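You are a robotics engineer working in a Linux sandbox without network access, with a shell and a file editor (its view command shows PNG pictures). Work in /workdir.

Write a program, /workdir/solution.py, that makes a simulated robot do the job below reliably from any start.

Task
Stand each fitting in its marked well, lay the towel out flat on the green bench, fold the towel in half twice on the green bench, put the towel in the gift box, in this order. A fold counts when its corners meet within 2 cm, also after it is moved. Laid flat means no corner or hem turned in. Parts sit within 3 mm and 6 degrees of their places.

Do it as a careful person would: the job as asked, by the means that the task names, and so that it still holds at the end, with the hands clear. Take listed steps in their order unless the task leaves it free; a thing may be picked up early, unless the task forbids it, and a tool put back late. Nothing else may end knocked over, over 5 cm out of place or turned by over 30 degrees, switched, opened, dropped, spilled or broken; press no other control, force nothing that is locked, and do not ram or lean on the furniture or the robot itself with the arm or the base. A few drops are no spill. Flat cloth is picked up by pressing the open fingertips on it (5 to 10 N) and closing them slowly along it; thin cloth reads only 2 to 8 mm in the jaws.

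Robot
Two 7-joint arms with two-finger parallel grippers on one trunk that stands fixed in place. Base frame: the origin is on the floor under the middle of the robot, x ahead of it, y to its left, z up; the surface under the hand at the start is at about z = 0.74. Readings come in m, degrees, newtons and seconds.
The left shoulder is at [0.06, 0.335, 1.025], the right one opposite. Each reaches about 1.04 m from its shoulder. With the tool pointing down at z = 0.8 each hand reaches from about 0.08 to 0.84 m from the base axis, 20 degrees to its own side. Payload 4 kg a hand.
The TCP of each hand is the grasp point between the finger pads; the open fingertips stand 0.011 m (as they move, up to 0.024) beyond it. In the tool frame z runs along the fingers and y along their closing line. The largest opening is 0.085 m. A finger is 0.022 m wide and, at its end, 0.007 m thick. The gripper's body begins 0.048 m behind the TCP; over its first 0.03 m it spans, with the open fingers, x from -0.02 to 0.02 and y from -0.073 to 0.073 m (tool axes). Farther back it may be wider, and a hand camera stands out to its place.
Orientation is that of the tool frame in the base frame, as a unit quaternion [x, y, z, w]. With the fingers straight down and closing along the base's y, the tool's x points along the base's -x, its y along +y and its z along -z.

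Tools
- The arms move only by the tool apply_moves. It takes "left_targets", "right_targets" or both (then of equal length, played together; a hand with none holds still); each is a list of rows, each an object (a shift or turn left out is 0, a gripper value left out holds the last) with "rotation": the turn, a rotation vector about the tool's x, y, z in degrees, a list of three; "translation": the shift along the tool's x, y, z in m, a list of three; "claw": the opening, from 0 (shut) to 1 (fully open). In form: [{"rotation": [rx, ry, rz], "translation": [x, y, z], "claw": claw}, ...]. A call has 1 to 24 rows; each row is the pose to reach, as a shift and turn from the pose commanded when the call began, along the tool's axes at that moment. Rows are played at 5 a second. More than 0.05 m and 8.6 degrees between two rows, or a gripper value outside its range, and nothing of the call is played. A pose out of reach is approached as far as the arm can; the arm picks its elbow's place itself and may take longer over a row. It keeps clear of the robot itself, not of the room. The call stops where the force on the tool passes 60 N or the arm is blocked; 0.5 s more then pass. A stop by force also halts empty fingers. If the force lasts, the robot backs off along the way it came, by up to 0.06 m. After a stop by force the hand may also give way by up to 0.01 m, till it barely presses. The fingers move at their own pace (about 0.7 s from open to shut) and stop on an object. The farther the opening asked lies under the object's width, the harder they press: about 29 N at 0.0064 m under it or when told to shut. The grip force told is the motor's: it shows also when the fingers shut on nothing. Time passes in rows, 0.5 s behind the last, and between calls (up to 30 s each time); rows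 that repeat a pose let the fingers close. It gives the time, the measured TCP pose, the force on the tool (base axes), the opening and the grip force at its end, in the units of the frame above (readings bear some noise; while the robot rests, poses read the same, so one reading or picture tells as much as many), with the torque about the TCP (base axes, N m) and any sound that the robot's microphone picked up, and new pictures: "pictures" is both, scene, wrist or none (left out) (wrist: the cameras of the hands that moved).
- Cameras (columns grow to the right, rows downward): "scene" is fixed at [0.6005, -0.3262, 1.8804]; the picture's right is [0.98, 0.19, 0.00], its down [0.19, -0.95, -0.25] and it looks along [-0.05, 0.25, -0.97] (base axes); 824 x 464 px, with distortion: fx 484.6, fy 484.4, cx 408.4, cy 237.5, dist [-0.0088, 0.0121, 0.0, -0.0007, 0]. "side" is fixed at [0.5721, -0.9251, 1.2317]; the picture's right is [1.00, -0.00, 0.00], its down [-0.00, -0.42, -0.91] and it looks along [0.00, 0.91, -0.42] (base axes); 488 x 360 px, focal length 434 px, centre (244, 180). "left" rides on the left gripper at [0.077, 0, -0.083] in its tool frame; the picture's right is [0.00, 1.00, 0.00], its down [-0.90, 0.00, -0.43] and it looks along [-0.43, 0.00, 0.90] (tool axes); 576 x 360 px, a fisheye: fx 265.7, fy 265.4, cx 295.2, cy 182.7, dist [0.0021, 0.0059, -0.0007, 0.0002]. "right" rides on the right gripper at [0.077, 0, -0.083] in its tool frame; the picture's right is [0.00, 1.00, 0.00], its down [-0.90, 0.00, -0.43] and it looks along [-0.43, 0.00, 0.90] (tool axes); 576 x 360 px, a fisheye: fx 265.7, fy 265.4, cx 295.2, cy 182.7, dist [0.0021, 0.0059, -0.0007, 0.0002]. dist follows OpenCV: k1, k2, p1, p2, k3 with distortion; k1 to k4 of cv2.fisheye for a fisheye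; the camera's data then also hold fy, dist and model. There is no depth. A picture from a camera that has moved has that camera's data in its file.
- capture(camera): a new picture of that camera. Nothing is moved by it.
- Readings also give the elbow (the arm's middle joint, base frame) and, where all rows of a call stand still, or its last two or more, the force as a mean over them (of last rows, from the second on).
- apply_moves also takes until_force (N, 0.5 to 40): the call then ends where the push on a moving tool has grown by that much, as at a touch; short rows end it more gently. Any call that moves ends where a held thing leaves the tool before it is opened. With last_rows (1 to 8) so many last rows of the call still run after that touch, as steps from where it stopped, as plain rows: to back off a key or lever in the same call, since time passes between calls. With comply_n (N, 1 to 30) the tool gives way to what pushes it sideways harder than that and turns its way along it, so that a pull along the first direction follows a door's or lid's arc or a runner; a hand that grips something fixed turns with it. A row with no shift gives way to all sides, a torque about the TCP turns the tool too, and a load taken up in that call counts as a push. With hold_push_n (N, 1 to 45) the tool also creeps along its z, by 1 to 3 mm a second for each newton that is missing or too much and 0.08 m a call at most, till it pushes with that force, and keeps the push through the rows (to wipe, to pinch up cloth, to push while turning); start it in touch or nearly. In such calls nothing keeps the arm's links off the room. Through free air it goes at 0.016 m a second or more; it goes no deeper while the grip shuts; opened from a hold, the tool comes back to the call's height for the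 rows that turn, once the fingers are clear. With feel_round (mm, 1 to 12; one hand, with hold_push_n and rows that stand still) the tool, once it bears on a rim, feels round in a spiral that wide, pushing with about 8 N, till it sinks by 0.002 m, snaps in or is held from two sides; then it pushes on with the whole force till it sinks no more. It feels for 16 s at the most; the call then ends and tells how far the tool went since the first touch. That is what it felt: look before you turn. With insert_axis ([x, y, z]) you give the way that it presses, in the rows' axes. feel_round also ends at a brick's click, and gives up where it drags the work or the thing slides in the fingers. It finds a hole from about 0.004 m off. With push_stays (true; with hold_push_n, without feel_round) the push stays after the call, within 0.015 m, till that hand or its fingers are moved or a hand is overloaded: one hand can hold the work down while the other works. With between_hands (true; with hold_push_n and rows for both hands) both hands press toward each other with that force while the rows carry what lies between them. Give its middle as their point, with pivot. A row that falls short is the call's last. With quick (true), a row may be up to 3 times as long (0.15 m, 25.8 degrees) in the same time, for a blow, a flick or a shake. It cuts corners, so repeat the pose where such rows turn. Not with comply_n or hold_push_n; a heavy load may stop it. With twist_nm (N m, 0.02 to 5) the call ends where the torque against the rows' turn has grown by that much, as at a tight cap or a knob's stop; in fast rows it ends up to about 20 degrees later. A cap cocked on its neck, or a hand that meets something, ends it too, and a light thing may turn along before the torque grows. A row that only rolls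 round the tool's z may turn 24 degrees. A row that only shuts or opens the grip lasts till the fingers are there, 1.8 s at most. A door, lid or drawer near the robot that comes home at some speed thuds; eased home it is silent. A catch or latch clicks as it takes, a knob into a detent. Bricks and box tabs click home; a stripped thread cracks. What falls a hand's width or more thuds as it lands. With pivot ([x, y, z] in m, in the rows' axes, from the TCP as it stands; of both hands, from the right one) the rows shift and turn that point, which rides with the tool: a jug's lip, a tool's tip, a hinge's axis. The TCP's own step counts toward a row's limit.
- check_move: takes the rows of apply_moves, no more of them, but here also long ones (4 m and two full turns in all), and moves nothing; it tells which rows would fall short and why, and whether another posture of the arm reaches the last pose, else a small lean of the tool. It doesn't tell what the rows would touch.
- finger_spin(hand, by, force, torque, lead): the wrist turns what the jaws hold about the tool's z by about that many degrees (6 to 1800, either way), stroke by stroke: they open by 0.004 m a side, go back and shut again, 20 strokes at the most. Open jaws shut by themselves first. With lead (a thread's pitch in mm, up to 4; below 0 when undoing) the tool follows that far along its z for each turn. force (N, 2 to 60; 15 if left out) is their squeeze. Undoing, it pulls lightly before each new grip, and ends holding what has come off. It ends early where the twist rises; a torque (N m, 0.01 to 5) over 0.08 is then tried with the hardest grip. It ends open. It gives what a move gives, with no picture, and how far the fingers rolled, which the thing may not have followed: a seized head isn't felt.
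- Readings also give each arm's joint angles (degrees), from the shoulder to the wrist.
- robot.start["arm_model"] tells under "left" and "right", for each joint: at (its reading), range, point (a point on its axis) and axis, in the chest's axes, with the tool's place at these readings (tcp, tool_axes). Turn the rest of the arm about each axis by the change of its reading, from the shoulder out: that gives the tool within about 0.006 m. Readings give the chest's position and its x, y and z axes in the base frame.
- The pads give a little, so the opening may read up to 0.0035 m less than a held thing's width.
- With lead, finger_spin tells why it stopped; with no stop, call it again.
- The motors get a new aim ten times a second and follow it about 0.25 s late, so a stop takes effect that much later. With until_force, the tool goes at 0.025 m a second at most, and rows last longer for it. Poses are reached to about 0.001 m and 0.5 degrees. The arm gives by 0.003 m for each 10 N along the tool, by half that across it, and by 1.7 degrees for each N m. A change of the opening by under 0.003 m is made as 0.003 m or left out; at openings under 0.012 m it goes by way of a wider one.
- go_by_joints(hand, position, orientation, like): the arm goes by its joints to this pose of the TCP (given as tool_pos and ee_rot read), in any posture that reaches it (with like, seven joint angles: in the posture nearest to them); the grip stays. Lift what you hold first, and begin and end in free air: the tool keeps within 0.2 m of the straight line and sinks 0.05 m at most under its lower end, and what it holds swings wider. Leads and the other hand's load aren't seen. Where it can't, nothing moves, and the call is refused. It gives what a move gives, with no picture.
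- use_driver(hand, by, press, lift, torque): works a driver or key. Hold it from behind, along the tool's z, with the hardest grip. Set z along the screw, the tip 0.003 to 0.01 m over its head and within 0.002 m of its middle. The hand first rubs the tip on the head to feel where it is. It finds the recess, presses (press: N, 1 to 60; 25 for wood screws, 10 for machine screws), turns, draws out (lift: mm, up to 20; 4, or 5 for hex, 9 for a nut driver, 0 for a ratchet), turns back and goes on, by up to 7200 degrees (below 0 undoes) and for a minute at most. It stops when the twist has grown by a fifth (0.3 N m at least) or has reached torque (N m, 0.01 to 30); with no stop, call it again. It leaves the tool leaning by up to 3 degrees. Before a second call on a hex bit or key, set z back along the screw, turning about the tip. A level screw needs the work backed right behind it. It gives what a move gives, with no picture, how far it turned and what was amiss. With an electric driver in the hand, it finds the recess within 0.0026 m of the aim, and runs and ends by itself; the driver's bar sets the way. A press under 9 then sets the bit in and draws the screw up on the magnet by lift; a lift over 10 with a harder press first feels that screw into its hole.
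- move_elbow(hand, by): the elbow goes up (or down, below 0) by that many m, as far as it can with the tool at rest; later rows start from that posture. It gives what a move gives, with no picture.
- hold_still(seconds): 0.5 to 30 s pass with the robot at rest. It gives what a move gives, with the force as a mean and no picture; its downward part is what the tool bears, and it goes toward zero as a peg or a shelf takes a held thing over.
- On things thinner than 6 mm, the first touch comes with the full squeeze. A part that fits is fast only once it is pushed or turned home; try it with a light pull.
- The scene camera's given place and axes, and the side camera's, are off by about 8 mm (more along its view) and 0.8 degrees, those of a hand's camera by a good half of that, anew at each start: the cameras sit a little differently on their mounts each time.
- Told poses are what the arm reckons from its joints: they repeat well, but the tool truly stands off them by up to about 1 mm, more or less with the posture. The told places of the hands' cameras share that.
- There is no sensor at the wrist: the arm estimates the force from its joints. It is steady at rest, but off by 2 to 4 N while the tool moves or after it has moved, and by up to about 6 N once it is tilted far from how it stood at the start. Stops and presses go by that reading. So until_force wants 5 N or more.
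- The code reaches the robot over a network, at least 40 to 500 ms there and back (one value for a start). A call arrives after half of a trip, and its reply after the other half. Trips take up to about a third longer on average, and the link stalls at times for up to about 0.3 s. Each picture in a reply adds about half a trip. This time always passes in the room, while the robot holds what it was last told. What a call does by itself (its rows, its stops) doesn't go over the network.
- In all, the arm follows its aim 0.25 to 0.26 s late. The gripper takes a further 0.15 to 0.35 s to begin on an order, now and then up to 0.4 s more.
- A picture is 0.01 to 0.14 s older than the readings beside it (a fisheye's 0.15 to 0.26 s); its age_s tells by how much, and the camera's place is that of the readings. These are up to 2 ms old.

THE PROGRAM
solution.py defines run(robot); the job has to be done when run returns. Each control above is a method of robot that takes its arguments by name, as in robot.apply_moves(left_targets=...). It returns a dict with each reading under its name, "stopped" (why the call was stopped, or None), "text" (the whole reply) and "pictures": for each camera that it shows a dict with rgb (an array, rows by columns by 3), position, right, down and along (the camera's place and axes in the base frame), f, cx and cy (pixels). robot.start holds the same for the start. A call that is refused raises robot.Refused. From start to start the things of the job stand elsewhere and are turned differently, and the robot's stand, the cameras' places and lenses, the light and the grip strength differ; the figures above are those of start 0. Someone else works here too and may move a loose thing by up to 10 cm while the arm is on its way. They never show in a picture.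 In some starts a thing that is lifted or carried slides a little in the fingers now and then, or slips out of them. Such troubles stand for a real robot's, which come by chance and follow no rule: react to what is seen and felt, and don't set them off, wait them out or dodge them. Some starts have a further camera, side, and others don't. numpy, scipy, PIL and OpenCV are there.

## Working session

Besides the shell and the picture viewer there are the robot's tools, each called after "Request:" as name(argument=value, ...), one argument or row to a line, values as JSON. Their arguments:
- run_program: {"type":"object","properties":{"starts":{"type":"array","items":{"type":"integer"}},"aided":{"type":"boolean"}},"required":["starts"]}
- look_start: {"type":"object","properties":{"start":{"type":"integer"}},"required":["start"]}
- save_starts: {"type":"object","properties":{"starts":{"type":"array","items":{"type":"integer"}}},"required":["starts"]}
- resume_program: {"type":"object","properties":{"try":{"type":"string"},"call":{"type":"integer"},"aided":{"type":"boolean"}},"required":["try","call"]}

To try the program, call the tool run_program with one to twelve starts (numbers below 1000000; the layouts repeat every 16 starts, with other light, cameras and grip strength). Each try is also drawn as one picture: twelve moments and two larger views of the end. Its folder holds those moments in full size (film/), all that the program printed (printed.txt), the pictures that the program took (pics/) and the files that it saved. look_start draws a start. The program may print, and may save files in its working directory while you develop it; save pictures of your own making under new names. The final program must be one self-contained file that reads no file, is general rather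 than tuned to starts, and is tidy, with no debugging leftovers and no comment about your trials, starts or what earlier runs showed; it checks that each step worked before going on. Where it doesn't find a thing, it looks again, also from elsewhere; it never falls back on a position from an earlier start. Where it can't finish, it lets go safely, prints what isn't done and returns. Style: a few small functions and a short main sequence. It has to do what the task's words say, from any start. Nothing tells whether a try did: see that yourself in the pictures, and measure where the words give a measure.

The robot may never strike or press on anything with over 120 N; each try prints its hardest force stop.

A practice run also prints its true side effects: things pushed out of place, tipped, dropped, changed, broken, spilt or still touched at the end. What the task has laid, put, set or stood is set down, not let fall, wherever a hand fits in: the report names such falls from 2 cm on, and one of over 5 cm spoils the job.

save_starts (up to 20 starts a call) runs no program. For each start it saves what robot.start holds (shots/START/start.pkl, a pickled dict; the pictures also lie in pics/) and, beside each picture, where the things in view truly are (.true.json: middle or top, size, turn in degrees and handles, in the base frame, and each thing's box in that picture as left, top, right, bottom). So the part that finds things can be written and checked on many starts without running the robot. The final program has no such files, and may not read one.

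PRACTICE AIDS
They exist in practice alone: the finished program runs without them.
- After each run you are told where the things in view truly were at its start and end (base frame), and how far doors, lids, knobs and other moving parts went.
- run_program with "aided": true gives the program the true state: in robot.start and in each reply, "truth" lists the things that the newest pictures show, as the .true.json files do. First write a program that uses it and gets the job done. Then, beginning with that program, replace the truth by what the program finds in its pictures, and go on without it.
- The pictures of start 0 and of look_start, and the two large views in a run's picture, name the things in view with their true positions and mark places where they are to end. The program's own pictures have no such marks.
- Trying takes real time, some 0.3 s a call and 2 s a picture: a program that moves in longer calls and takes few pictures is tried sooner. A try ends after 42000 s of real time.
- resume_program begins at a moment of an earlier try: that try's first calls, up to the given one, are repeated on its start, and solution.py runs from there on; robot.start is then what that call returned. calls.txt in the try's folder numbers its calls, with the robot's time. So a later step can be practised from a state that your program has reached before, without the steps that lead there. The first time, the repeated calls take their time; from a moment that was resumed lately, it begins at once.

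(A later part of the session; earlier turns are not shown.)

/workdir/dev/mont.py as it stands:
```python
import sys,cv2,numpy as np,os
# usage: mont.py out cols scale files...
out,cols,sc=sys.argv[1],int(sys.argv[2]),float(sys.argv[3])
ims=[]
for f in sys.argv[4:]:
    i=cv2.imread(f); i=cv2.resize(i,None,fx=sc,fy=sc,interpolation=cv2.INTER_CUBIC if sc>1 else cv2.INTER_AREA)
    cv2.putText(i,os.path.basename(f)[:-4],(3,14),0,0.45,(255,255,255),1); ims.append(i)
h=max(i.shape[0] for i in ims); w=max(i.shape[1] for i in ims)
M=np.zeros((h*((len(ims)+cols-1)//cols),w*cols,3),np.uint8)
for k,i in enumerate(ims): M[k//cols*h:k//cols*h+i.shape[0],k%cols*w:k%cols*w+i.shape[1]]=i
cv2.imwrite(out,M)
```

View /tmp/a.png

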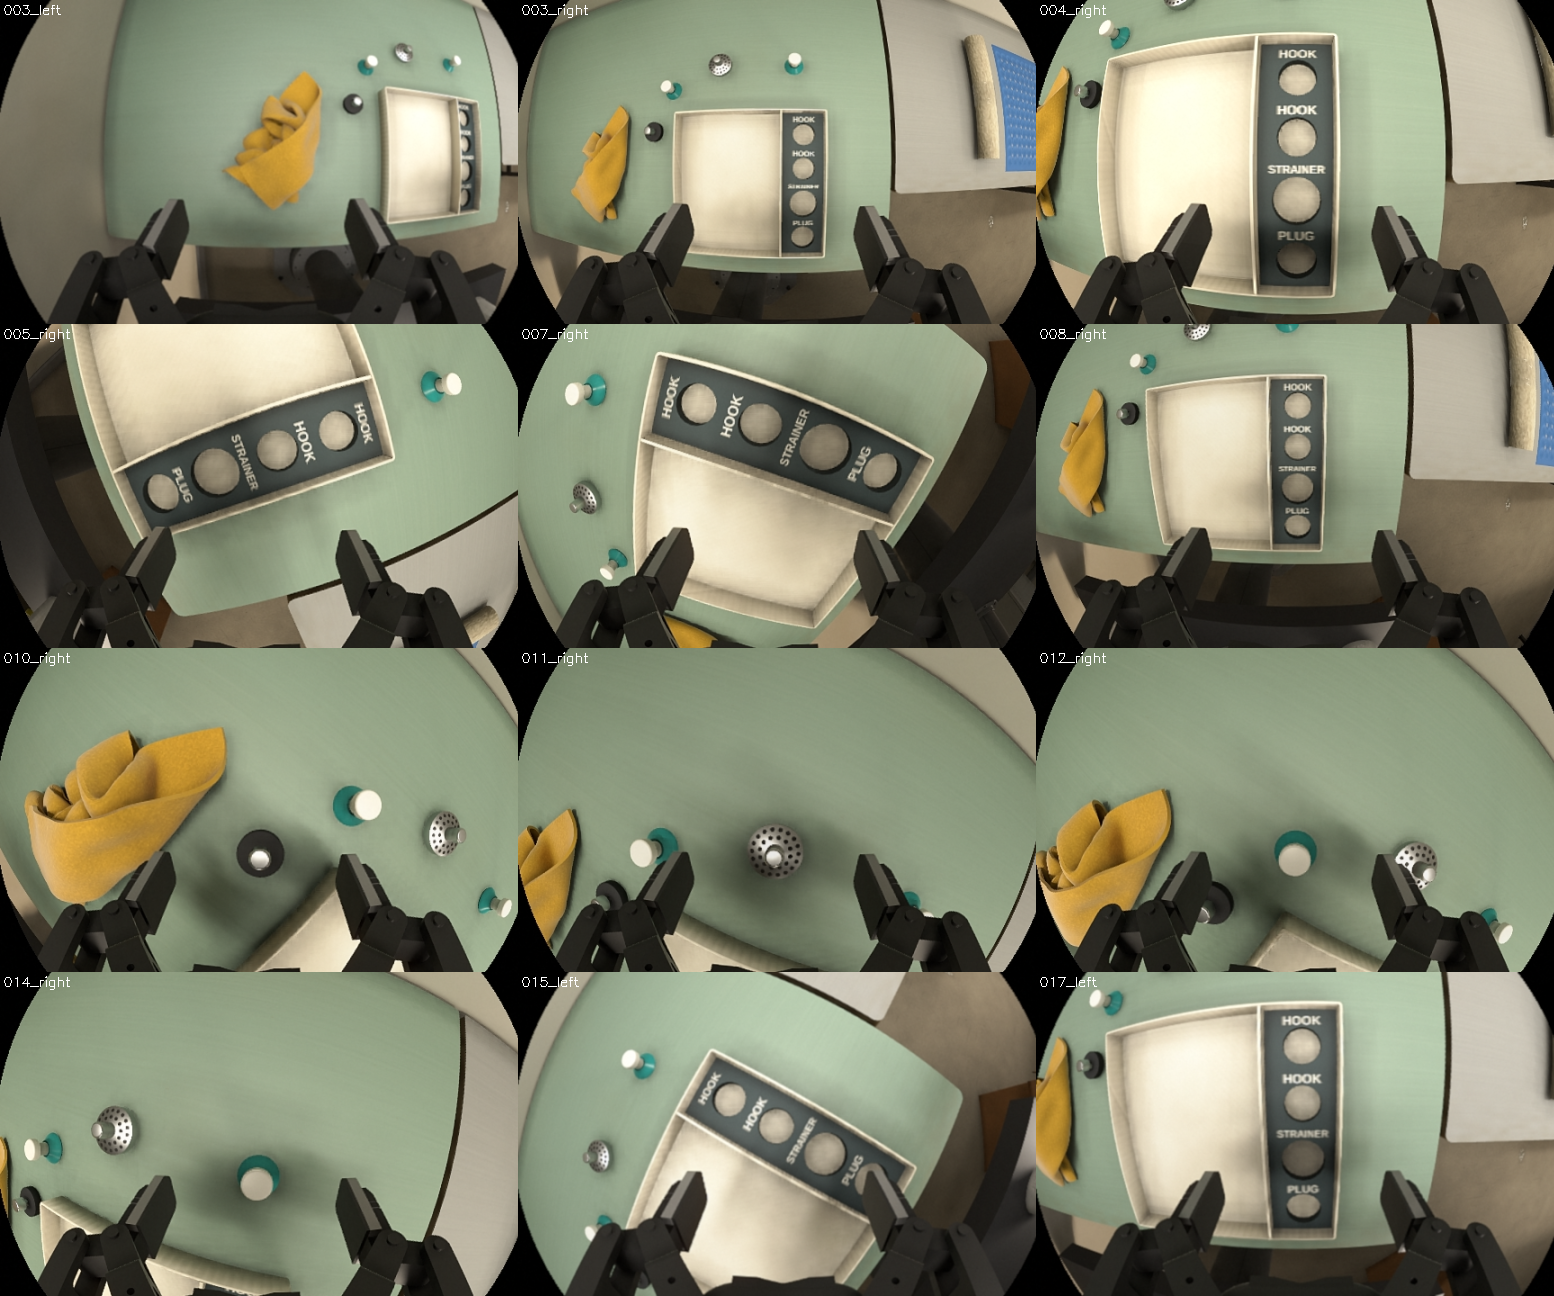

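```bash
cd /workdir; cat > dev/base1.py <<'EOF'
import time, pickle, os
import cv2
import numpy as np
from scipy.spatial.transform import Rotation as Rot
np.set_printoptions(precision=3, suppress=True, linewidth=200)
LOG = open('log.txt', 'w')
def say(*a): print(*a, file=LOG, flush=True)
HANDS = ('left', 'right')
def orient(heading, tilt=0.0, roll=0.0):
    return Rot.from_euler('ZYX', [heading, -tilt, roll], degrees=True).as_matrix() @ np.diag([1.0, -1.0, -1.0])
def P(xy, z, heading=0.0, tilt=0.0, roll=0.0): return np.array([xy[0], xy[1], z, heading, tilt, roll], float)
def unit(v): return np.array(v) / np.linalg.norm(v)
def tip_len(w): return 0.024 - 0.013 * (w / 0.085) ** 2.5

class Kin:
    def __init__(s, start, h):
        m = start['arm_model'][h]; c = np.array(start['chest position'])
        s.at = np.radians(m['at']); s.pt = np.array(m['point']) + c; s.ax = np.array(m['axis']); s.ax /= np.linalg.norm(s.ax, axis=1)[:, None]
        s.tcp = np.array(m['tcp']) + c; s.R = np.array(m['tool_axes']).T; s.rng = np.radians(m['range'])
    def fk(s, q):
        R, t = np.eye(3), np.zeros(3); P = []; A = []
        for p, a, M in zip(s.pt, s.ax, Rot.from_rotvec(s.ax * (q - s.at)[:, None]).as_matrix()):
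            P.append(R @ p + t); A.append(R @ a)
            t = t + R @ (p - M @ p); R = R @ M
        tcp = R @ s.tcp + t; P = np.array(P); A = np.array(A)
        return tcp, R @ s.R, P, np.vstack([np.cross(A, tcp - P).T, A.T])
    def ik(s, q, p, R, it=4, j3=None):
        for i in range(it):
            t, M, P, J = s.fk(q)
            e = np.r_[p - t, Rot.from_matrix(R @ M.T).as_rotvec()]
            if j3 is not None:
                J = np.vstack([J, 0.3 * np.eye(7)[2]]); e = np.r_[e, 0.3 * (j3 - q[2])]
            dq = J.T @ np.linalg.solve(J @ J.T + 1e-4 * np.eye(len(e)), e)
            q = q + dq * min(1, 0.3 / (np.abs(dq).max() + 1e-9))
        return q, np.linalg.norm(e)

class Rig:
    def __init__(s, robot):
        s.robot = robot; s.last = robot.start; s.log = []; s.tr = robot.start.get('truth')
        st = robot.start if 'arm_model' in robot.start else pickle.load(open('/workdir/shots/0/start.pkl', 'rb'))
        s.kin = {h: Kin(st, h) for h in HANDS}
        s.head = {'left': 0.0, 'right': 0.0}
        if s.last['clock'] == 0: s.head = {'left': -180.0, 'right': 180.0}
    def raw(s, h):
        return np.array(s.last[h + '_tool_pos']), Rot.from_quat(s.last[h + '_ee_rot']).as_matrix()
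    def pose(s, h):
        p, R = s.raw(h); a = Rot.from_matrix(R @ np.diag([1.0, -1.0, -1.0])).as_euler('ZYX', degrees=True)
        s.head[h] += (a[0] - s.head[h] + 180) % 360 - 180
        return np.r_[p, s.head[h], -a[1], a[2]]
    def lean(s, h, xy, z=0.76, heading=None):
        d = np.array(xy[:2]) - s.kin[h].pt[1][:2]
        if heading is None: heading = np.degrees(np.arctan2(d[1], d[0]))
        u = np.array([np.cos(np.radians(heading)), np.sin(np.radians(heading))])
        best = None
        for t in sorted(np.arange(-30, 76, 2.5), key=abs):
            w = np.r_[d - 0.31 * np.sin(np.radians(t)) * u, z + 0.31 * np.cos(np.radians(t)) - 1.025]
            if 0.3 < np.linalg.norm(w) < 0.69: return heading, t
        return heading, 30
    def joints(s, h, pose, j3=0.0):
        K = s.kin[h]; d = pose[:2] - K.pt[1][:2]; az = np.degrees(np.arctan2(d[1], d[0])); sg = 1 if h == 'left' else -1
        q = np.radians([-sg * az, 30, 0, 90, 0, 60, -sg * (pose[3] - az)])
        q, e = K.ik(q, pose[:3], orient(*pose[3:]), 30, np.radians(j3))
        t = time.time()
        s.head[h] = pose[3]
        s.last = s.robot.go_by_joints(hand=h, position=pose[:3].tolist(), orientation=Rot.from_matrix(orient(*pose[3:])).as_quat().tolist(), like=np.degrees(q).tolist())
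        s.note('joints', t); say('    like', np.degrees(q).round(), e.round(4), 'got', s.last[h + '_joint angles'])
    def move(s, step=0.04, turn=8.0, pictures=None, hold=0, **kw):
        goals = {h: np.atleast_2d(kw.pop(h)) for h in HANDS if h in kw}
        claw = kw.pop('claw', {})
        cur = {h: s.pose(h) for h in goals}; paths = {h: [] for h in goals}
        for k in range(len(next(iter(goals.values())))):
            n = max(1, *[int(np.ceil(max(np.linalg.norm((goals[h][k] - cur[h])[:3]) / step, np.linalg.norm((goals[h][k] - cur[h])[3:]) / turn * 1.05))) for h in goals])
            for h in goals:
                paths[h] += list(np.linspace(cur[h], goals[h][k], n + 1)[1:]); cur[h] = goals[h][k]
        for h in paths: paths[h] += [paths[h][-1]] * hold
        N = len(next(iter(paths.values())))
        ref = {h: s.raw(h) for h in goals}
        for a in range(0, N, 24):
            args = {}
            for h in goals:
                p0, R0 = ref[h]; rows = []
                for i, g in list(enumerate(paths[h]))[a:a + 24]:
                    R = orient(*g[3:])
                    r = dict(translation=(R0.T @ (g[:3] - p0)).tolist(), rotation=Rot.from_matrix(R0.T @ R).as_rotvec(degrees=True).tolist())
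                    if h in claw:
                        c = np.atleast_1d(claw[h]); r['claw'] = float(c[min(i, len(c) - 1)] / 0.085)
                    rows.append(r)
                args[h + '_targets'] = rows; ref[h] = (g[:3], R); s.head[h] = g[3]
            if pictures and a + 24 >= N: args['pictures'] = pictures
            t = time.time()
            s.last = s.robot.apply_moves(**args, **kw)
            s.note('move', t)
            if s.last['stopped']: break
        return s.last
    def note(s, what, t):
        L = s.last
        say(len(s.log) + 1, what, '%.1f (%.0f)' % (L['clock'], time.time() - t), *[f"{h[0]}:{s.pose(h)[:3]}{s.pose(h)[3:].round()} w{L.get(h+'_width')} F{L.get(h+'_ft_force')}" for h in HANDS], (L['stopped'] or '')[:90])
        s.log.append({k: v for k, v in L.items() if k != 'pictures'})
        if L.get('truth'):
            s.tr = L['truth'] + [t for t in s.tr or [] if t['name'] not in [x['name'] for x in L['truth']]]
            for t in L['truth']:
                if t['name'] == 'towel': say('      T', t['own_corners'], t['lies_open'], t['top_z'])
    def truth(s, name): return [t for t in s.tr if t['name'] == name]
    def corners(s): return np.array(s.truth('towel')[0]['own_corners'])
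    def tip(s, h):
        p, R = s.raw(h); return p + R[:, 2] * 0.02
    def at_tip(s, xy, z, heading, tilt, roll=0):
        p = P(xy, z, heading, tilt, roll); p[:3] -= orient(heading, tilt, roll)[:, 2] * 0.023; return p
    def pinch(s, h, xy, heading=None, w=0.03, hover=True, tilt=None):
        heading, t = s.lean(h, xy, heading=heading); tilt = t if tilt is None else tilt
        low = 0.011 * abs(np.sin(np.radians(tilt)))
        if hover: s.joints(h, s.at_tip(xy, 0.84, heading, tilt))
        s.move(**{h: s.at_tip(xy, 0.755 + low, heading, tilt)}, claw={h: w}, hold=2, pictures='wrist')
        s.move(**{h: s.at_tip(xy, 0.735 + low, heading, tilt)}, until_force=6, step=0.004)
        s.move(**{h: s.pose(h)}, hold=11, claw={h: np.r_[w, w, w, np.linspace(w, 0, 7)]}, hold_push_n=7, pictures='wrist')
EOF
cat > dev/e3.py <<'EOF'
def run(robot):
    g = Rig(robot)
    bx, by, _ = g.truth('green bench')[0]['top']; x0, y0 = bx - 0.3, by - 0.084
    X = max(x0 + 0.06, 0.36)
    g.joints('right', P((0.45, -0.25), 1.0, 10, 20))
    g.joints('left', P((0.45, 0.25), 1.0, 0, 20))
    C = g.corners(); c = np.array(g.truth('towel')[0]['centre'])
    g.pinch('left', C[2, :2] + 0.02 * unit(c[:2] - C[2, :2]))
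    up = g.pose('left'); up[2] = 0.95
    g.move(left=[up, P((X + 0.08, y0 + 0.1), 1.28, -20, 45)], hold=2, pictures='both')
    g.move(left=[P((X + 0.08, y0 + 0.1), 1.24, -20, 45), P((X + 0.08, y0 + 0.38), 0.95, -20, 10)], hold=2, step=0.03, pictures='both')
    g.move(right=P((X + 0.05, y0 + 0.0), 0.92, 45, 20), hold=2, pictures='wrist')
    C = g.corners(); d = np.linalg.norm(C - g.tip('left'), axis=1); k = np.argmax(d); say('d', d)
    g.pinch('right', C[k, :2] + 0.025 * unit(g.tip('left')[:2] - C[k, :2]))
    up = g.pose('right'); up[2] = 0.9
    g.move(right=up)
    g.move(left=P((X + 0.05, y0 + 0.42), 1.07, 0, 10), right=P((X + 0.05, y0 + 0.02), 1.07, 30, 25), hold=2, pictures='both')
    for s in (0.43, 0.45, 0.47):
        g.move(right=P((X + 0.05, y0 + 0.42 - s), 1.07, 30, 25), hold=2, pictures='scene')
    robot.capture(camera='side')
    print('done')
EOF
cat dev/base1.py dev/e3.py > solution.py
```

```text
(no output)
```

Request:
run_program(
  starts=[7,2,14,10],
  aided=true,
)

```text
start 7: the program ran to its end; ended at 62 s after 19 calls; force stops 0; side effects: gift towel is still touched; picture: runs/004_start7/film.png
truly, at the start (base frame, m): bath plug middle [0.589, 0.092, 0.757], turned 49.0 degrees; drain strainer middle [0.712, -0.037, 0.758], turned -49.0 degrees; suction hook middle [0.669, 0.057, 0.759], turned 3.0 degrees; suction hook middle [0.709, -0.173, 0.759], turned 51.0 degrees; towel middle [0.505, 0.227, 0.766], its own corners [[0.466, 0.329, 0.752], [0.51, 0.259, 0.745], [0.649, 0.183, 0.75], [0.473, 0.296, 0.779]], 22% lying open; green bench top [0.635, 0.12, 0.74], turned -90.0 degrees; gift box top [0.495, -0.058, 0.744], turned -90.0 degrees; gift box middle [0.495, -0.095, 0.757], turned -90.0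 degrees
truly, at the end (base frame, m): bath plug middle [0.589, 0.092, 0.757], turned 49.0 degrees; drain strainer middle [0.712, -0.037, 0.758], turned -49.0 degrees; suction hook middle [0.669, 0.057, 0.759], turned 3.0 degrees; suction hook middle [0.709, -0.173, 0.759], turned 51.0 degrees; towel middle [0.425, 0.401, 0.838], its own corners [[0.422, 0.203, 0.743], [0.483, 0.431, 0.751], [0.466, 0.457, 1.06], [0.484, 0.534, 0.811]], 25% lying open; green bench top [0.635, 0.12, 0.74], turned -90.0 degrees; gift box top [0.495, -0.058, 0.744], turned -90.0 degrees; gift box middle [0.495, -0.095, 0.757], turned -90.0 degrees
done

start 2: the program ran to its end; ended at 66 s after 19 calls; force stops 0; side effects: gift towel is still touched; picture: runs/004_start2/film.png
truly, at the start (base frame, m): bath plug middle [0.523, -0.317, 0.757], turned 5.0 degrees; drain strainer middle [0.533, -0.138, 0.758], turned -120.0 degrees; suction hook middle [0.539, -0.009, 0.759], turned 90.0 degrees; suction hook middle [0.602, -0.302, 0.759], turned 143.0 degrees; towel middle [0.356, 0.125, 0.768], its own corners [[0.334, 0.23, 0.743], [0.366, 0.154, 0.743], [0.461, 0.036, 0.743], [0.37, 0.212, 0.75]], 19% lying open; green bench top [0.485, 0.02, 0.74], turned -90.0 degrees; gift box top [0.345, -0.158, 0.744], turned -90.0 degrees; gift box middle [0.345, -0.195, 0.757], turned -90.0 degrees
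truly, at the end (base frame, m): bath plug middle [0.523, -0.317, 0.757], turned 5.0 degrees; drain strainer middle [0.533, -0.138, 0.758], turned -120.0 degrees; suction hook middle [0.539, -0.009, 0.759], turned 90.0 degrees; suction hook middle [0.602, -0.302, 0.759], turned 143.0 degrees; towel middle [0.392, 0.33, 0.85], its own corners [[0.43, 0.187, 0.743], [0.434, 0.364, 0.746], [0.431, 0.344, 1.038], [0.449, 0.332, 0.814]], 20% lying open; green bench top [0.485, 0.02, 0.74], turned -90.0 degrees; gift box top [0.345, -0.158, 0.744], turned -90.0 degrees; gift box middle [0.345, -0.195, 0.757], turned -90.0 degrees
done

start 14: the program ran to its end; ended at 60 s after 19 calls; force stops 0; side effects: gift towel is still touched; picture: runs/004_start14/film.png
truly, at the start (base frame, m): bath plug middle [0.636, -0.016, 0.757], turned -62.0 degrees; drain strainer middle [0.807, -0.262, 0.758], turned 7.0 degrees; suction hook middle [0.719, -0.023, 0.759], turned 145.0 degrees; suction hook middle [0.685, -0.107, 0.759], turned 148.0 degrees; towel middle [0.527, 0.107, 0.766], its own corners [[0.449, 0.195, 0.754], [0.541, 0.142, 0.743], [0.653, 0.102, 0.743], [0.497, 0.196, 0.756]], 20% lying open; green bench top [0.635, 0.02, 0.74], turned -90.0 degrees; gift box top [0.495, -0.158, 0.744], turned -90.0 degrees; gift box middle [0.495, -0.195, 0.757], turned -90.0 degrees
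truly, at the end (base frame, m): bath plug middle [0.636, -0.016, 0.757], turned -62.0 degrees; drain strainer middle [0.807, -0.262, 0.758], turned 7.0 degrees; suction hook middle [0.719, -0.023, 0.759], turned 145.0 degrees; suction hook middle [0.685, -0.107, 0.759], turned 148.0 degrees; towel middle [0.455, -0.101, 0.897], its own corners [[0.446, -0.113, 0.998], [0.456, -0.151, 0.883], [0.547, -0.126, 0.747], [0.378, -0.091, 0.749]], 13% lying open; green bench top [0.635, 0.02, 0.74], turned -90.0 degrees; gift box top [0.495, -0.158, 0.744], turned -90.0 degrees; gift box middle [0.495, -0.195, 0.757], turned -90.0 degrees
done

start 10: the program ran to its end; ended at 68 s after 19 calls; force stops 0; side effects: gift towel is still touched; picture: runs/004_start10/film.png
truly, at the start (base frame, m): bath plug middle [0.622, -0.223, 0.757], turned -114.0 degrees; drain strainer middle [0.688, 0.052, 0.758], turned -93.0 degrees; suction hook middle [0.747, -0.216, 0.759], turned 21.0 degrees; suction hook middle [0.723, -0.073, 0.759], turned -9.0 degrees; towel middle [0.432, 0.233, 0.764], its own corners [[0.328, 0.307, 0.749], [0.455, 0.315, 0.743], [0.539, 0.272, 0.743], [0.369, 0.302, 0.77]], 23% lying open; green bench top [0.585, 0.12, 0.74], turned -90.0 degrees; gift box top [0.445, -0.058, 0.744], turned -90.0 degrees; gift box middle [0.445, -0.095, 0.757], turned -90.0 degrees
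truly, at the end (base frame, m): bath plug middle [0.622, -0.223, 0.757], turned -114.0 degrees; drain strainer middle [0.688, 0.052, 0.758], turned -93.0 degrees; suction hook middle [0.747, -0.216, 0.759], turned 21.0 degrees; suction hook middle [0.723, -0.073, 0.759], turned -9.0 degrees; towel middle [0.42, 0.214, 1.009], its own corners [[0.394, -0.032, 1.006], [0.424, 0.157, 0.859], [0.438, 0.453, 1.046], [0.427, 0.264, 0.904]], 13% lying open; green bench top [0.585, 0.12, 0.74], turned -90.0 degrees; gift box top [0.445, -0.058, 0.744], turned -90.0 degrees; gift box middle [0.445, -0.095, 0.757], turned -90.0 degrees
done
```

```bash
cd /workdir; ls runs; cat runs/004_start7/log.txt | cut -c1-250; for s in 2 14 10; do tail -2 runs/004_start$s/log.txt | cut -c1-250; done
```

```text
002_start0
003_start14
003_start2
003_start5
003_start7
004_start10
004_start14
004_start2
004_start7
1 joints 8.2 (14) l:[0.537 0.323 0.991][-180.   -0.    0.] w0.0853 F[-1.5, 1.4, -0.3] r:[ 0.45  -0.249  1.   ][10. 20. -0.] w0.0853 F[0.9, 0.3, -1.0] 
      T [[0.466, 0.329, 0.752], [0.51, 0.259, 0.745], [0.649, 0.183, 0.75], [0.473, 0.296, 0.779]] 0.22 0.812
    like [ 12.   3.   0. 117.   1.  41.  -3.] 0.0 got [7.7, 2.8, -4.6, 116.5, 1.8, 40.8, -3.3]
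2 joints 18.0 (18) l:[0.45 0.25 1.  ][ 0. 20.  0.] w0.0853 F[-0.7, 1.6, 0.2] r:[ 0.45 -0.25  1.  ][10. 20. -0.] w0.0853 F[-0.2, 0.5, -1.4] 
      T [[0.466, 0.329, 0.752], [0.51, 0.259, 0.745], [0.649, 0.183, 0.75], [0.473, 0.296, 0.779]] 0.22 0.812
    like [ 15.   3.   0. 116.   8.  42. -21.] 0.0 got [8.6, 3.2, -7.2, 116.0, 8.6, 41.9, -21.2]
3 joints 20.9 (6) l:[0.63  0.189 0.863][-14.   0.   0.] w0.0853 F[-1.1, 2.0, 0.8] r:[ 0.45 -0.25  1.  ][10. 20. -0.] w0.0853 F[0.0, -0.6, -1.3] 
      T [[0.466, 0.329, 0.752], [0.51, 0.259, 0.745], [0.649, 0.183, 0.75], [0.473, 0.296, 0.779]] 0.22 0.812
    like [14. 47. -0. 70.  0. 63.  1.] 0.0 got [13.4, 46.6, -0.7, 70.1, 0.6, 63.2, 0.1]
4 move 22.5 (6) l:[0.63  0.189 0.777][-14.  -0.  -0.] w0.0299 F[-0.7, 1.2, -0.1] r:[ 0.45 -0.25  1.  ][10. 20. -0.] w0.0853 F[0.1, -0.9, -1.5] 
      T [[0.466, 0.329, 0.752], [0.51, 0.259, 0.745], [0.649, 0.183, 0.75], [0.473, 0.296, 0.779]] 0.22 0.812
5 move 24.2 (9) l:[0.631 0.188 0.767][-14.  -0.  -0.] w0.0299 F[0.0, 2.7, 2.2] r:[ 0.45 -0.25  1.  ][10. 20. -0.] w0.0853 F[0.7, -0.7, -1.4] stopped in row 5 (left hand): the force on the tool changed by as much as was asked; the c
      T [[0.466, 0.329, 0.752], [0.51, 0.259, 0.745], [0.65, 0.183, 0.743], [0.473, 0.295, 0.779]] 0.22 0.812
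6 move 33.5 (62) l:[0.631 0.188 0.767][-14.   0.   0.] w0.0061 F[-0.6, -0.1, 7.1] r:[ 0.45 -0.25  1.  ][10. 20. -0.] w0.0853 F[0.6, -0.8, -1.3] 
      T [[0.466, 0.33, 0.753], [0.51, 0.259, 0.745], [0.649, 0.183, 0.753], [0.472, 0.294, 0.78]] 0.21 0.813
7 move 37.5 (26) l:[0.477 0.136 1.278][-20.  44.   0.] w0.0037 F[0.4, 1.3, -0.9] r:[ 0.45 -0.25  1.  ][10. 20. -0.] w0.0853 F[0.0, -2.3, -1.0] 
      T [[0.476, 0.086, 0.794], [0.527, 0.182, 0.905], [0.499, 0.128, 1.281], [0.533, 0.03, 1.027]] 0.12 1.281
8 move 41.9 (29) l:[0.476 0.415 0.949][-20.  10.  -0.] w0.0037 F[-0.8, 0.6, 0.4] r:[ 0.45 -0.25  1.  ][10. 20. -0.] w0.0853 F[0.4, -2.6, -0.3] 
      T [[0.429, 0.096, 0.749], [0.462, 0.327, 0.742], [0.496, 0.409, 0.939], [0.481, 0.284, 0.75]] 0.33 0.939
9 move 44.6 (16) l:[0.476 0.415 0.949][-20.  10.  -0.] w0.0037 F[-0.7, 1.9, -0.4] r:[0.445 0.036 0.92 ][45. 20.  0.] w0.0853 F[0.5, -1.4, 0.4] 
      T [[0.429, 0.096, 0.749], [0.462, 0.327, 0.742], [0.496, 0.409, 0.939], [0.481, 0.284, 0.75]] 0.33 0.939
d [0.369 0.207 0.02  0.221]
10 joints 47.1 (14) l:[0.476 0.415 0.949][-20.  10.  -0.] w0.0037 F[-0.2, 1.6, 1.1] r:[0.432 0.121 0.863][51.  0.  0.] w0.0853 F[0.7, -1.4, 1.2] 
      T [[0.429, 0.096, 0.749], [0.462, 0.327, 0.742], [0.496, 0.408, 0.939], [0.481, 0.284, 0.75]] 0.33 0.939
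    like [50. 46. -0. 71.  0. 63.  0.] 0.0 got [50.3, 46.2, 0.0, 70.8, 0.1, 62.7, 0.4]
11 move 48.7 (12) l:[0.476 0.415 0.949][-20.  10.  -0.] w0.0037 F[-0.2, 1.7, 1.2] r:[0.433 0.12  0.778][50. -0.  0.] w0.0296 F[1.0, 0.3, 1.3] 
      T [[0.426, 0.092, 0.745], [0.462, 0.327, 0.742], [0.496, 0.408, 0.939], [0.481, 0.284, 0.75]] 0.33 0.939
12 move 50.5 (11) l:[0.476 0.415 0.949][-20.  10.  -0.] w0.0037 F[-0.5, 2.0, 1.9] r:[0.433 0.12  0.768][51. -0.  0.] w0.0296 F[-0.1, -0.1, 2.9] stopped in row 5 (right hand): the force on the tool changed by as much as was asked; the 
      T [[0.423, 0.091, 0.743], [0.462, 0.327, 0.742], [0.496, 0.408, 0.939], [0.481, 0.284, 0.75]] 0.33 0.939
13 move 54.3 (27) l:[0.476 0.415 0.949][-20.  10.  -0.] w0.0037 F[-0.5, 2.2, 2.1] r:[0.435 0.121 0.767][51.  0. -0.] w0.0 F[0.0, -0.1, 7.0] 
      T [[0.425, 0.094, 0.743], [0.462, 0.327, 0.742], [0.496, 0.408, 0.939], [0.481, 0.284, 0.75]] 0.33 0.939
14 move 55.5 (8) l:[0.476 0.415 0.949][-20.  10.  -0.] w0.0037 F[-1.0, 2.6, 2.2] r:[0.434 0.121 0.846][51.  0. -0.] w0.0 F[0.5, 0.1, 0.4] stopped in row 3 (right hand): the held thing left the tool; the commanded pose is now the
      T [[0.426, 0.092, 0.743], [0.462, 0.327, 0.742], [0.496, 0.408, 0.939], [0.481, 0.284, 0.75]] 0.33 0.939
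15 move 57.9 (22) l:[0.445 0.457 1.07 ][ 0. 10. -0.] w0.0037 F[0.8, 1.2, -1.0] r:[0.445 0.056 1.07 ][30. 25.  0.] w0.0 F[2.2, 0.9, 2.6] 
      T [[0.422, 0.203, 0.743], [0.483, 0.431, 0.751], [0.466, 0.457, 1.06], [0.497, 0.505, 0.806]] 0.25 1.06
16 move 59.3 (10) l:[0.445 0.456 1.07 ][ 0. 10. -0.] w0.0037 F[-2.0, 2.0, -1.6] r:[0.445 0.026 1.07 ][30. 25. -0.] w0.0 F[1.0, -1.0, 1.5] 
      T [[0.422, 0.203, 0.743], [0.483, 0.431, 0.751], [0.466, 0.456, 1.06], [0.475, 0.541, 0.812]] 0.25 1.06
17 move 60.6 (8) l:[0.445 0.456 1.07 ][ 0. 10. -0.] w0.0037 F[-0.1, 1.3, 0.5] r:[0.446 0.006 1.07 ][30. 25.  0.] w0.0 F[1.3, -0.9, 0.7] 
      T [[0.422, 0.203, 0.743], [0.483, 0.431, 0.751], [0.466, 0.457, 1.06], [0.49, 0.527, 0.81]] 0.25 1.06
18 move 61.9 (7) l:[0.445 0.456 1.07 ][ 0. 10. -0.] w0.0037 F[-1.2, 1.5, -0.5] r:[ 0.445 -0.014  1.07 ][30. 25.  0.] w0.0 F[2.5, -0.6, -1.2] 
      T [[0.422, 0.203, 0.743], [0.483, 0.431, 0.751], [0.466, 0.457, 1.06], [0.484, 0.534, 0.811]] 0.25 1.06
18 move 65.8 (7) l:[0.41  0.356 1.07 ][-0. 10.  0.] w0.0064 F[-2.1, -0.8, 1.2] r:[ 0.41  -0.114  1.069][30. 25. -0.] w0.0 F[-1.8, -1.1, 0.2] 
      T [[0.43, 0.187, 0.743], [0.434, 0.364, 0.746], [0.431, 0.344, 1.038], [0.45, 0.331, 0.814]] 0.2 1.061
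18 move 59.3 (9) l:[0.445 0.356 1.07 ][-0. 10.  0.] w0.0 F[0.6, 0.0, 1.1] r:[ 0.445 -0.114  1.07 ][30. 25. -0.] w0.006 F[1.9, 1.4, -1.0] 
      T [[0.447, -0.114, 0.999], [0.466, -0.152, 0.883], [0.547, -0.126, 0.747], [0.378, -0.092, 0.749]] 0.14 1.057
18 move 67.5 (18) l:[0.41  0.453 1.069][-0. 10. -0.] w0.0037 F[-0.9, -7.8, 0.3] r:[ 0.409 -0.012  1.071][30. 25.  0.] w0.0037 F[-2.7, 8.6, -1.4] 
      T [[0.394, -0.033, 1.007], [0.422, 0.157, 0.859], [0.438, 0.453, 1.046], [0.426, 0.264, 0.904]] 0.13 1.067
```

```bash
cd /workdir/runs; for s in 7 2 14 10; do echo $s; ls 004_start$s/pics | grep png | tr '\n' ' '; grep -A1 "^\(5\|6\|7\|12\|13\|14\|15\|16\|17\) " 004_start$s/log.txt | cut -c1-230 | grep -v "^--" | sed 's/F\[[^]]*\]//g' > /tmp/l$s; done; tail -14 /tmp/l2; tail -14 /tmp/l14; tail -10 /tmp/l10
```

```text
7
000_left.png 000_right.png 000_scene.png 000_side.png 006_left.png 009_left.png 011_left.png 011_scene.png 012_left.png 012_scene.png 013_right.png 016_right.png 018_right.png 021_left.png 021_right.png 021_scene.png 022_scene.png 023_scene.png 024_scene.png 025_side.png 2
000_left.png 000_right.png 000_scene.png 000_side.png 006_left.png 009_left.png 011_left.png 011_scene.png 012_left.png 012_scene.png 013_right.png 016_right.png 018_right.png 021_left.png 021_right.png 021_scene.png 022_scene.png 023_scene.png 024_scene.png 025_side.png 14
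000_left.png 000_right.png 000_scene.png 000_side.png 006_left.png 009_left.png 011_left.png 011_scene.png 012_left.png 012_scene.png 013_right.png 016_right.png 018_right.png 021_left.png 021_right.png 021_scene.png 022_scene.png 023_scene.png 024_scene.png 025_side.png 10
000_left.png 000_right.png 000_scene.png 000_side.png 006_left.png 009_left.png 011_left.png 011_scene.png 012_left.png 012_scene.png 013_right.png 016_right.png 018_right.png 021_left.png 021_right.png 021_scene.png 022_scene.png 023_scene.png 024_scene.png 025_side.png 7 move 35.2 (24) l:[0.44  0.035 1.278][-20.  45.   0.] w0.0064  r:[ 0.45 -0.25  1.  ][10. 20.  0.] w0.0852  
      T [[0.448, 0.055, 0.812], [0.439, 0.066, 0.921], [0.469, 0.012, 1.266], [0.435, -0.054, 1.027]] 0.1 1.269
12 move 48.7 (9) l:[0.44  0.315 0.949][-20.  10.  -0.] w0.0064  r:[0.436 0.097 0.768][49.  0.  0.] w0.0296  stopped in row 6 (right hand): the force on the tool changed by as much as was asked; 
      T [[0.435, 0.072, 0.742], [0.464, 0.247, 0.743], [0.457, 0.298, 0.917], [0.477, 0.223, 0.744]] 0.29 0.941
13 move 57.7 (83) l:[0.44  0.315 0.949][-20.  10.  -0.] w0.0064  r:[0.436 0.099 0.767][49.  1.  0.] w0.0056  
      T [[0.433, 0.08, 0.741], [0.465, 0.242, 0.743], [0.457, 0.298, 0.917], [0.487, 0.217, 0.744]] 0.28 0.941
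14 move 58.9 (8) l:[0.44  0.315 0.949][-20.  10.  -0.] w0.0064  r:[0.436 0.097 0.844][49.  0.  0.] w0.0  stopped in row 3 (right hand): the held thing left the tool; the commanded pose is now t
      T [[0.434, 0.066, 0.743], [0.465, 0.24, 0.743], [0.457, 0.298, 0.917], [0.486, 0.215, 0.743]] 0.29 0.94
15 move 62.0 (18) l:[0.41  0.356 1.07 ][-0. 10.  0.] w0.0064  r:[ 0.41  -0.044  1.069][30. 25. -0.] w0.0  
      T [[0.43, 0.187, 0.743], [0.434, 0.364, 0.746], [0.431, 0.344, 1.038], [0.45, 0.331, 0.814]] 0.2 1.061
16 move 63.4 (7) l:[0.41  0.356 1.07 ][-0. 10.  0.] w0.0064  r:[ 0.409 -0.074  1.07 ][30. 25.  0.] w0.0  
      T [[0.43, 0.187, 0.743], [0.434, 0.364, 0.746], [0.431, 0.344, 1.038], [0.449, 0.331, 0.814]] 0.2 1.061
17 move 64.6 (7) l:[0.41  0.356 1.07 ][-0. 10.  0.] w0.0064  r:[ 0.41  -0.094  1.07 ][30. 25.  0.] w0.0  
      T [[0.43, 0.187, 0.743], [0.434, 0.364, 0.746], [0.431, 0.344, 1.038], [0.45, 0.331, 0.814]] 0.2 1.061
7 move 33.5 (26) l:[0.474 0.036 1.276][-20.  45.   0.] w0.0027  r:[ 0.45 -0.25  1.  ][10. 20.  0.] w0.0853  
      T [[0.413, -0.005, 0.838], [0.464, 0.052, 0.886], [0.514, 0.021, 1.26], [0.52, 0.031, 1.104]] 0.13 1.279
12 move 46.3 (14) l:[0.475 0.315 0.949][-20.  10.  -0.] w0.0027  r:[0.411 0.145 0.771][54.  0. -0.] w0.03  stopped in row 5 (right hand): the force on the tool changed by as much as was asked; the
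      T [[0.402, 0.119, 0.743], [0.406, 0.171, 0.742], [0.5, 0.306, 0.912], [0.481, 0.374, 0.788]] 0.29 0.965
13 move 51.4 (57) l:[0.475 0.315 0.949][-20.  10.  -0.] w0.0027  r:[0.412 0.145 0.772][53.  1. -0.] w0.01  
      T [[0.396, 0.115, 0.743], [0.407, 0.171, 0.742], [0.5, 0.306, 0.912], [0.478, 0.376, 0.788]] 0.27 0.965
14 move 52.8 (18) l:[0.475 0.315 0.949][-20.  10.  -0.] w0.0027  r:[0.411 0.144 0.897][53.  0. -0.] w0.008  
      T [[0.393, 0.121, 0.848], [0.417, 0.177, 0.743], [0.5, 0.307, 0.912], [0.461, 0.376, 0.784]] 0.21 0.965
15 move 55.3 (25) l:[0.445 0.345 1.07 ][ 0. 10. -0.] w0.008  r:[ 0.44  -0.032  1.074][31. 26.  1.] w0.0085  
      T [[0.435, -0.029, 1.015], [0.448, 0.031, 0.919], [0.468, 0.347, 1.022], [0.435, 0.249, 0.931]] 0.19 1.086
16 move 56.9 (14) l:[0.446 0.338 1.069][-0. 10. -1.] w0.0085  r:[ 0.443 -0.067  1.073][30. 26.  1.] w0.0075  
      T [[0.437, -0.052, 1.005], [0.446, 0.014, 0.915], [0.466, 0.339, 1.02], [0.419, 0.222, 0.933]] 0.2 1.077
17 move 58.0 (11) l:[0.445 0.356 1.07 ][-0. 10.  0.] w0.0  r:[ 0.448 -0.113  1.066][29. 24. -2.] w0.006  stopped in row 3 (left hand): the held thing left the tool; the commanded pose is now the 
      T [[0.445, -0.103, 0.996], [0.435, -0.105, 0.875], [0.539, -0.151, 0.75], [0.378, -0.091, 0.749]] 0.13 1.052
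13 move 58.9 (84) l:[0.441 0.417 0.95 ][-20.  10.   0.] w0.0037  r:[0.389 0.154 0.77 ][56.  0. -0.] w0.0053  
      T [[0.401, 0.126, 0.744], [0.46, 0.332, 0.743], [0.468, 0.408, 0.927], [0.526, 0.374, 0.744]] 0.32 0.94
14 move 60.5 (11) l:[0.441 0.417 0.95 ][-20.  10.   0.] w0.0037  r:[0.389 0.153 0.895][56.  0. -0.] w0.0044  
      T [[0.379, 0.101, 0.85], [0.447, 0.299, 0.743], [0.468, 0.408, 0.927], [0.514, 0.338, 0.744]] 0.26 0.94
15 move 62.7 (16) l:[0.409 0.455 1.07 ][-0. 10.  0.] w0.0037  r:[0.412 0.056 1.07 ][30. 25.  0.] w0.0044  
      T [[0.395, 0.024, 1.017], [0.412, 0.172, 0.813], [0.437, 0.457, 1.047], [0.441, 0.305, 0.854]] 0.15 1.065
16 move 64.2 (12) l:[0.41  0.455 1.07 ][-0. 10.  0.] w0.0037  r:[0.409 0.026 1.07 ][30. 25. -0.] w0.0044  
      T [[0.394, -0.002, 1.011], [0.427, 0.169, 0.829], [0.438, 0.457, 1.046], [0.427, 0.287, 0.873]] 0.13 1.065
17 move 65.6 (10) l:[0.41  0.455 1.07 ][-0. 10.  0.] w0.0037  r:[0.41  0.007 1.07 ][30. 25. -0.] w0.0048  
      T [[0.395, -0.018, 1.009], [0.426, 0.165, 0.843], [0.438, 0.456, 1.046], [0.428, 0.276, 0.888]] 0.13 1.065
```

```bash
cd /workdir/runs; F=""; for s in 7 2 14 10; do F="$F 004_start$s/pics/013_right.png 004_start$s/pics/016_right.png 004_start$s/pics/018_right.png"; done;  python3 /workdir/dev/mont.py /tmp/a.png 3 0.9 $F 004_start10/pics/025_side.png 004_start10/pics/021_right.png 004_start10/pics/021_left.png
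```

```text
(no output)
```

View /tmp/a.png

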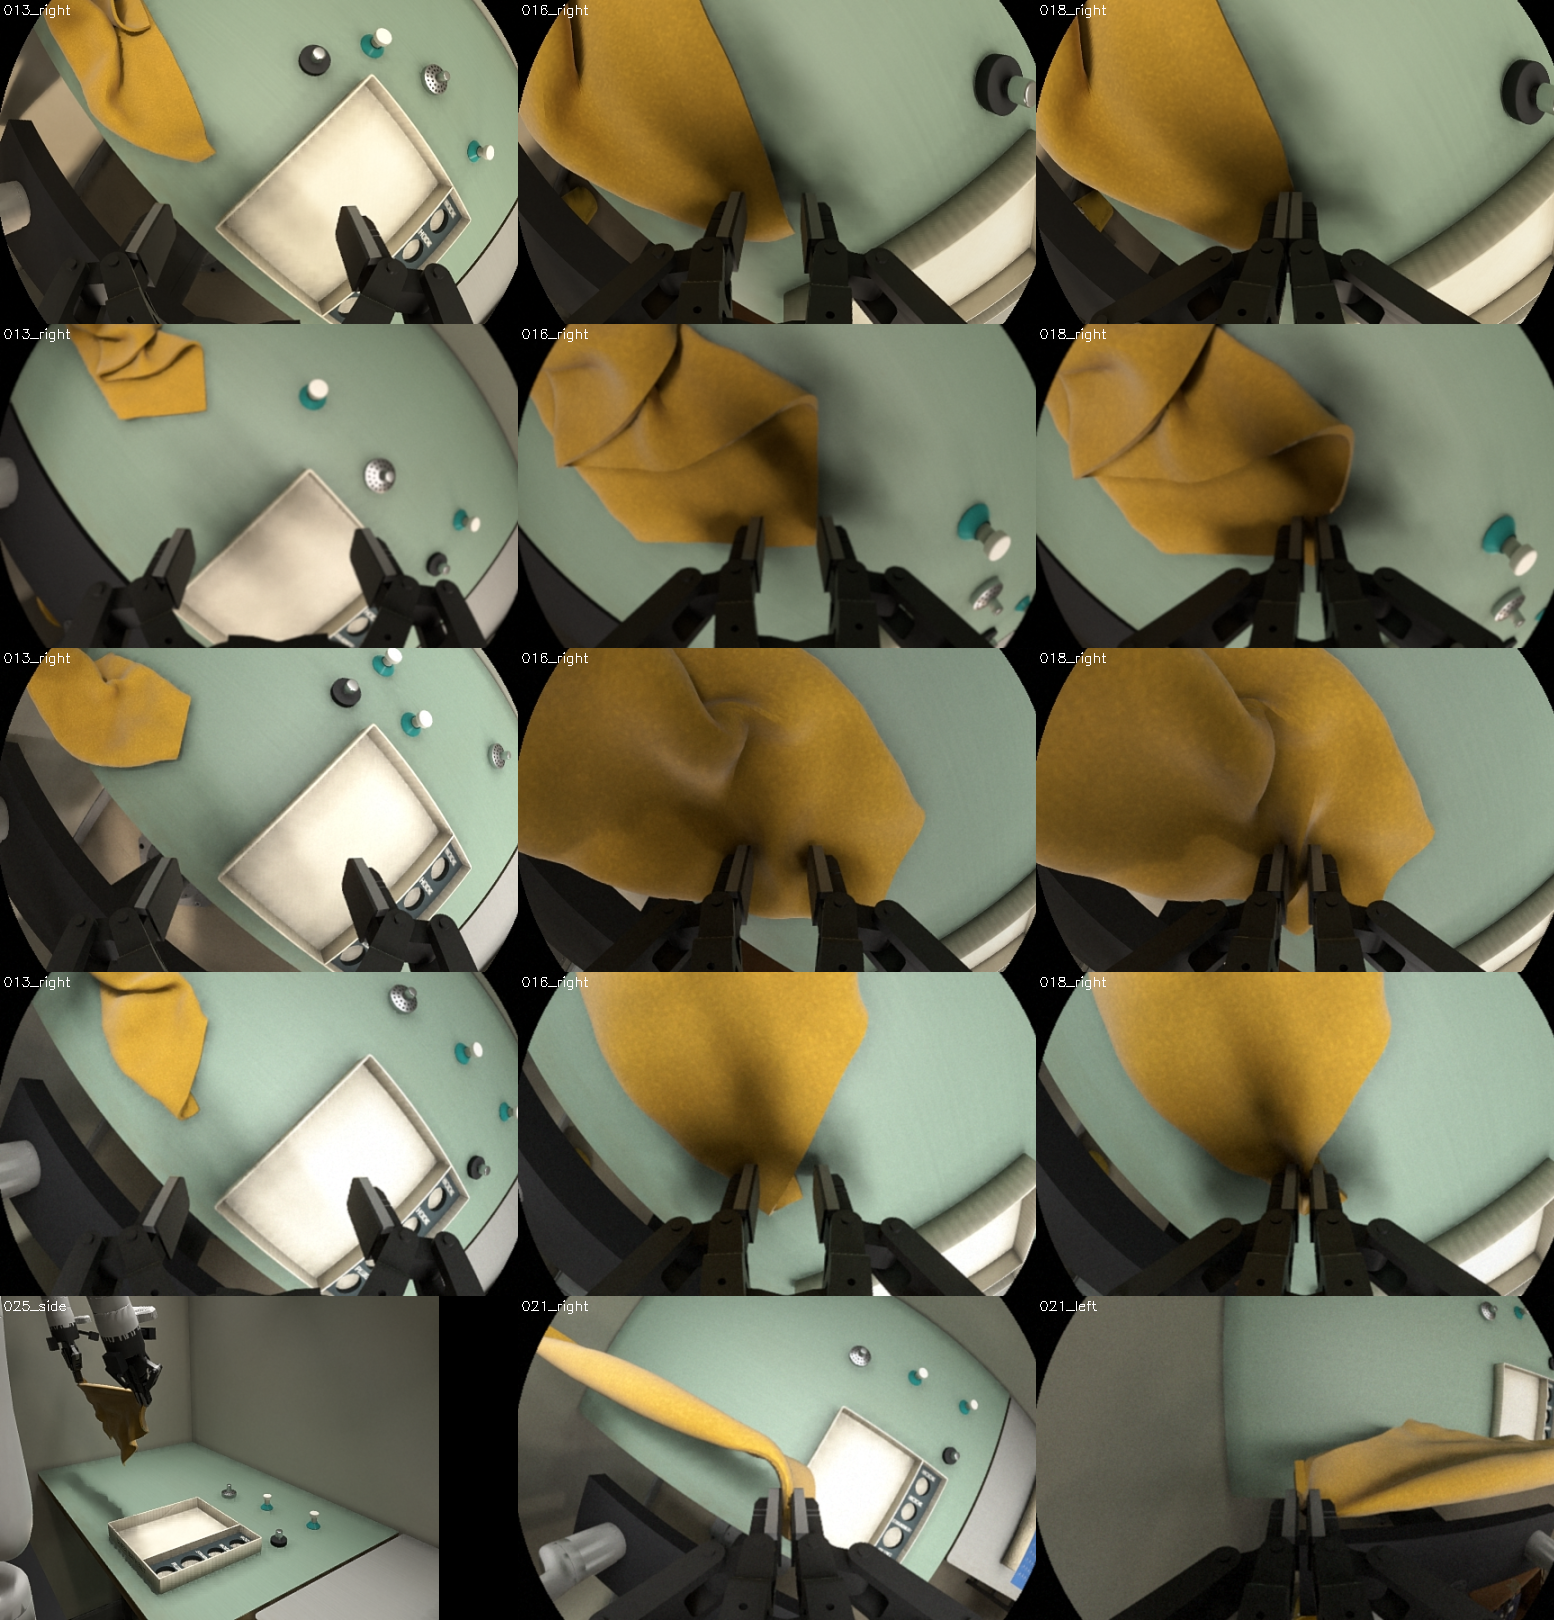

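```bash
cd /workdir; cat > dev/vis0.py <<'EOF'
import json, cv2, numpy as np, glob
from scipy.spatial.transform import Rotation as Rot
from scipy.optimize import least_squares
np.set_printoptions(precision=4, suppress=True, linewidth=200)
def load(f):
    p = json.load(open(f[:-4] + '.json')); p['rgb'] = cv2.imread(f)[:, :, ::-1].copy(); return p
class View:
    def __init__(s, pic, fix=np.zeros(6)):
        s.pic = pic; s.rgb = pic['rgb']
        R = np.array([pic['right'], pic['down'], pic['along']]).T
        s.pos = np.array(pic['position']) + R @ fix[:3]; s.R = R @ Rot.from_rotvec(fix[3:]).as_matrix()
        s.K = np.array([[pic['f'], 0, pic['cx']], [0, pic.get('fy', pic['f']), pic['cy']], [0, 0, 1.0]])
        s.th = np.linspace(0, 2, 400); s.rad = s.th * np.polyval([*pic['dist'][3::-1], 1], s.th ** 2)
    def pixels(s, X):
        c = (X - s.pos) @ s.R; r = np.hypot(c[..., 0], c[..., 1]) + 1e-12
        k = np.interp(np.arctan2(r, c[..., 2]), s.th, s.rad) / r
        return c[..., :2] * k[..., None] * np.diag(s.K)[:2] + s.K[:2, 2]
    def ground(s, uv, z):
        n = (np.asarray(uv, float) - s.K[:2, 2]) / np.diag(s.K)[:2]; r = np.linalg.norm(n, axis=-1, keepdims=True) + 1e-12
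        t = np.interp(r, s.rad, s.th); d = np.concatenate([n / r * np.sin(t), np.cos(t)], -1) @ s.R.T
        return s.pos[:2] + d[..., :2] * (z - s.pos[2]) / d[..., 2:]
    def plan(s, lo, hi, z, res=0.001, img=None):
        x, y = np.meshgrid(np.arange(lo[0], hi[0], res), np.arange(lo[1], hi[1], res), indexing='ij')
        uv = s.pixels(np.stack([x, y, x * 0 + z], -1)).astype(np.float32)
        return cv2.remap(s.rgb if img is None else img, uv[..., 0], uv[..., 1], cv2.INTER_LINEAR)
EOF
cat > /tmp/t.py <<'EOF'
import sys; sys.path.insert(0,'/workdir/dev')
from vis0 import *
rows=[]
for st,B in ((7,(0.495,-0.095)),(14,(0.495,-0.195)),(2,(0.345,-0.195)),(5,(0.345,-0.195))):
    fs=sorted(glob.glob(f'/workdir/runs/003_start{st}/pics/*_right.png')); fl=sorted(glob.glob(f'/workdir/runs/003_start{st}/pics/*_left.png'))
    ims=[View(load(f)).plan((B[0]-.14,B[1]-.145),(B[0]+.14,B[1]-.04),0.754,0.0006) for f in fs[:6]+fl[-2:]]
    rows.append(np.hstack(ims)[::-1,::-1,::-1])
cv2.imwrite('/tmp/a.png',np.vstack(rows[:2]))
EOF
python3 /tmp/t.py
```

```text
(no output)
```

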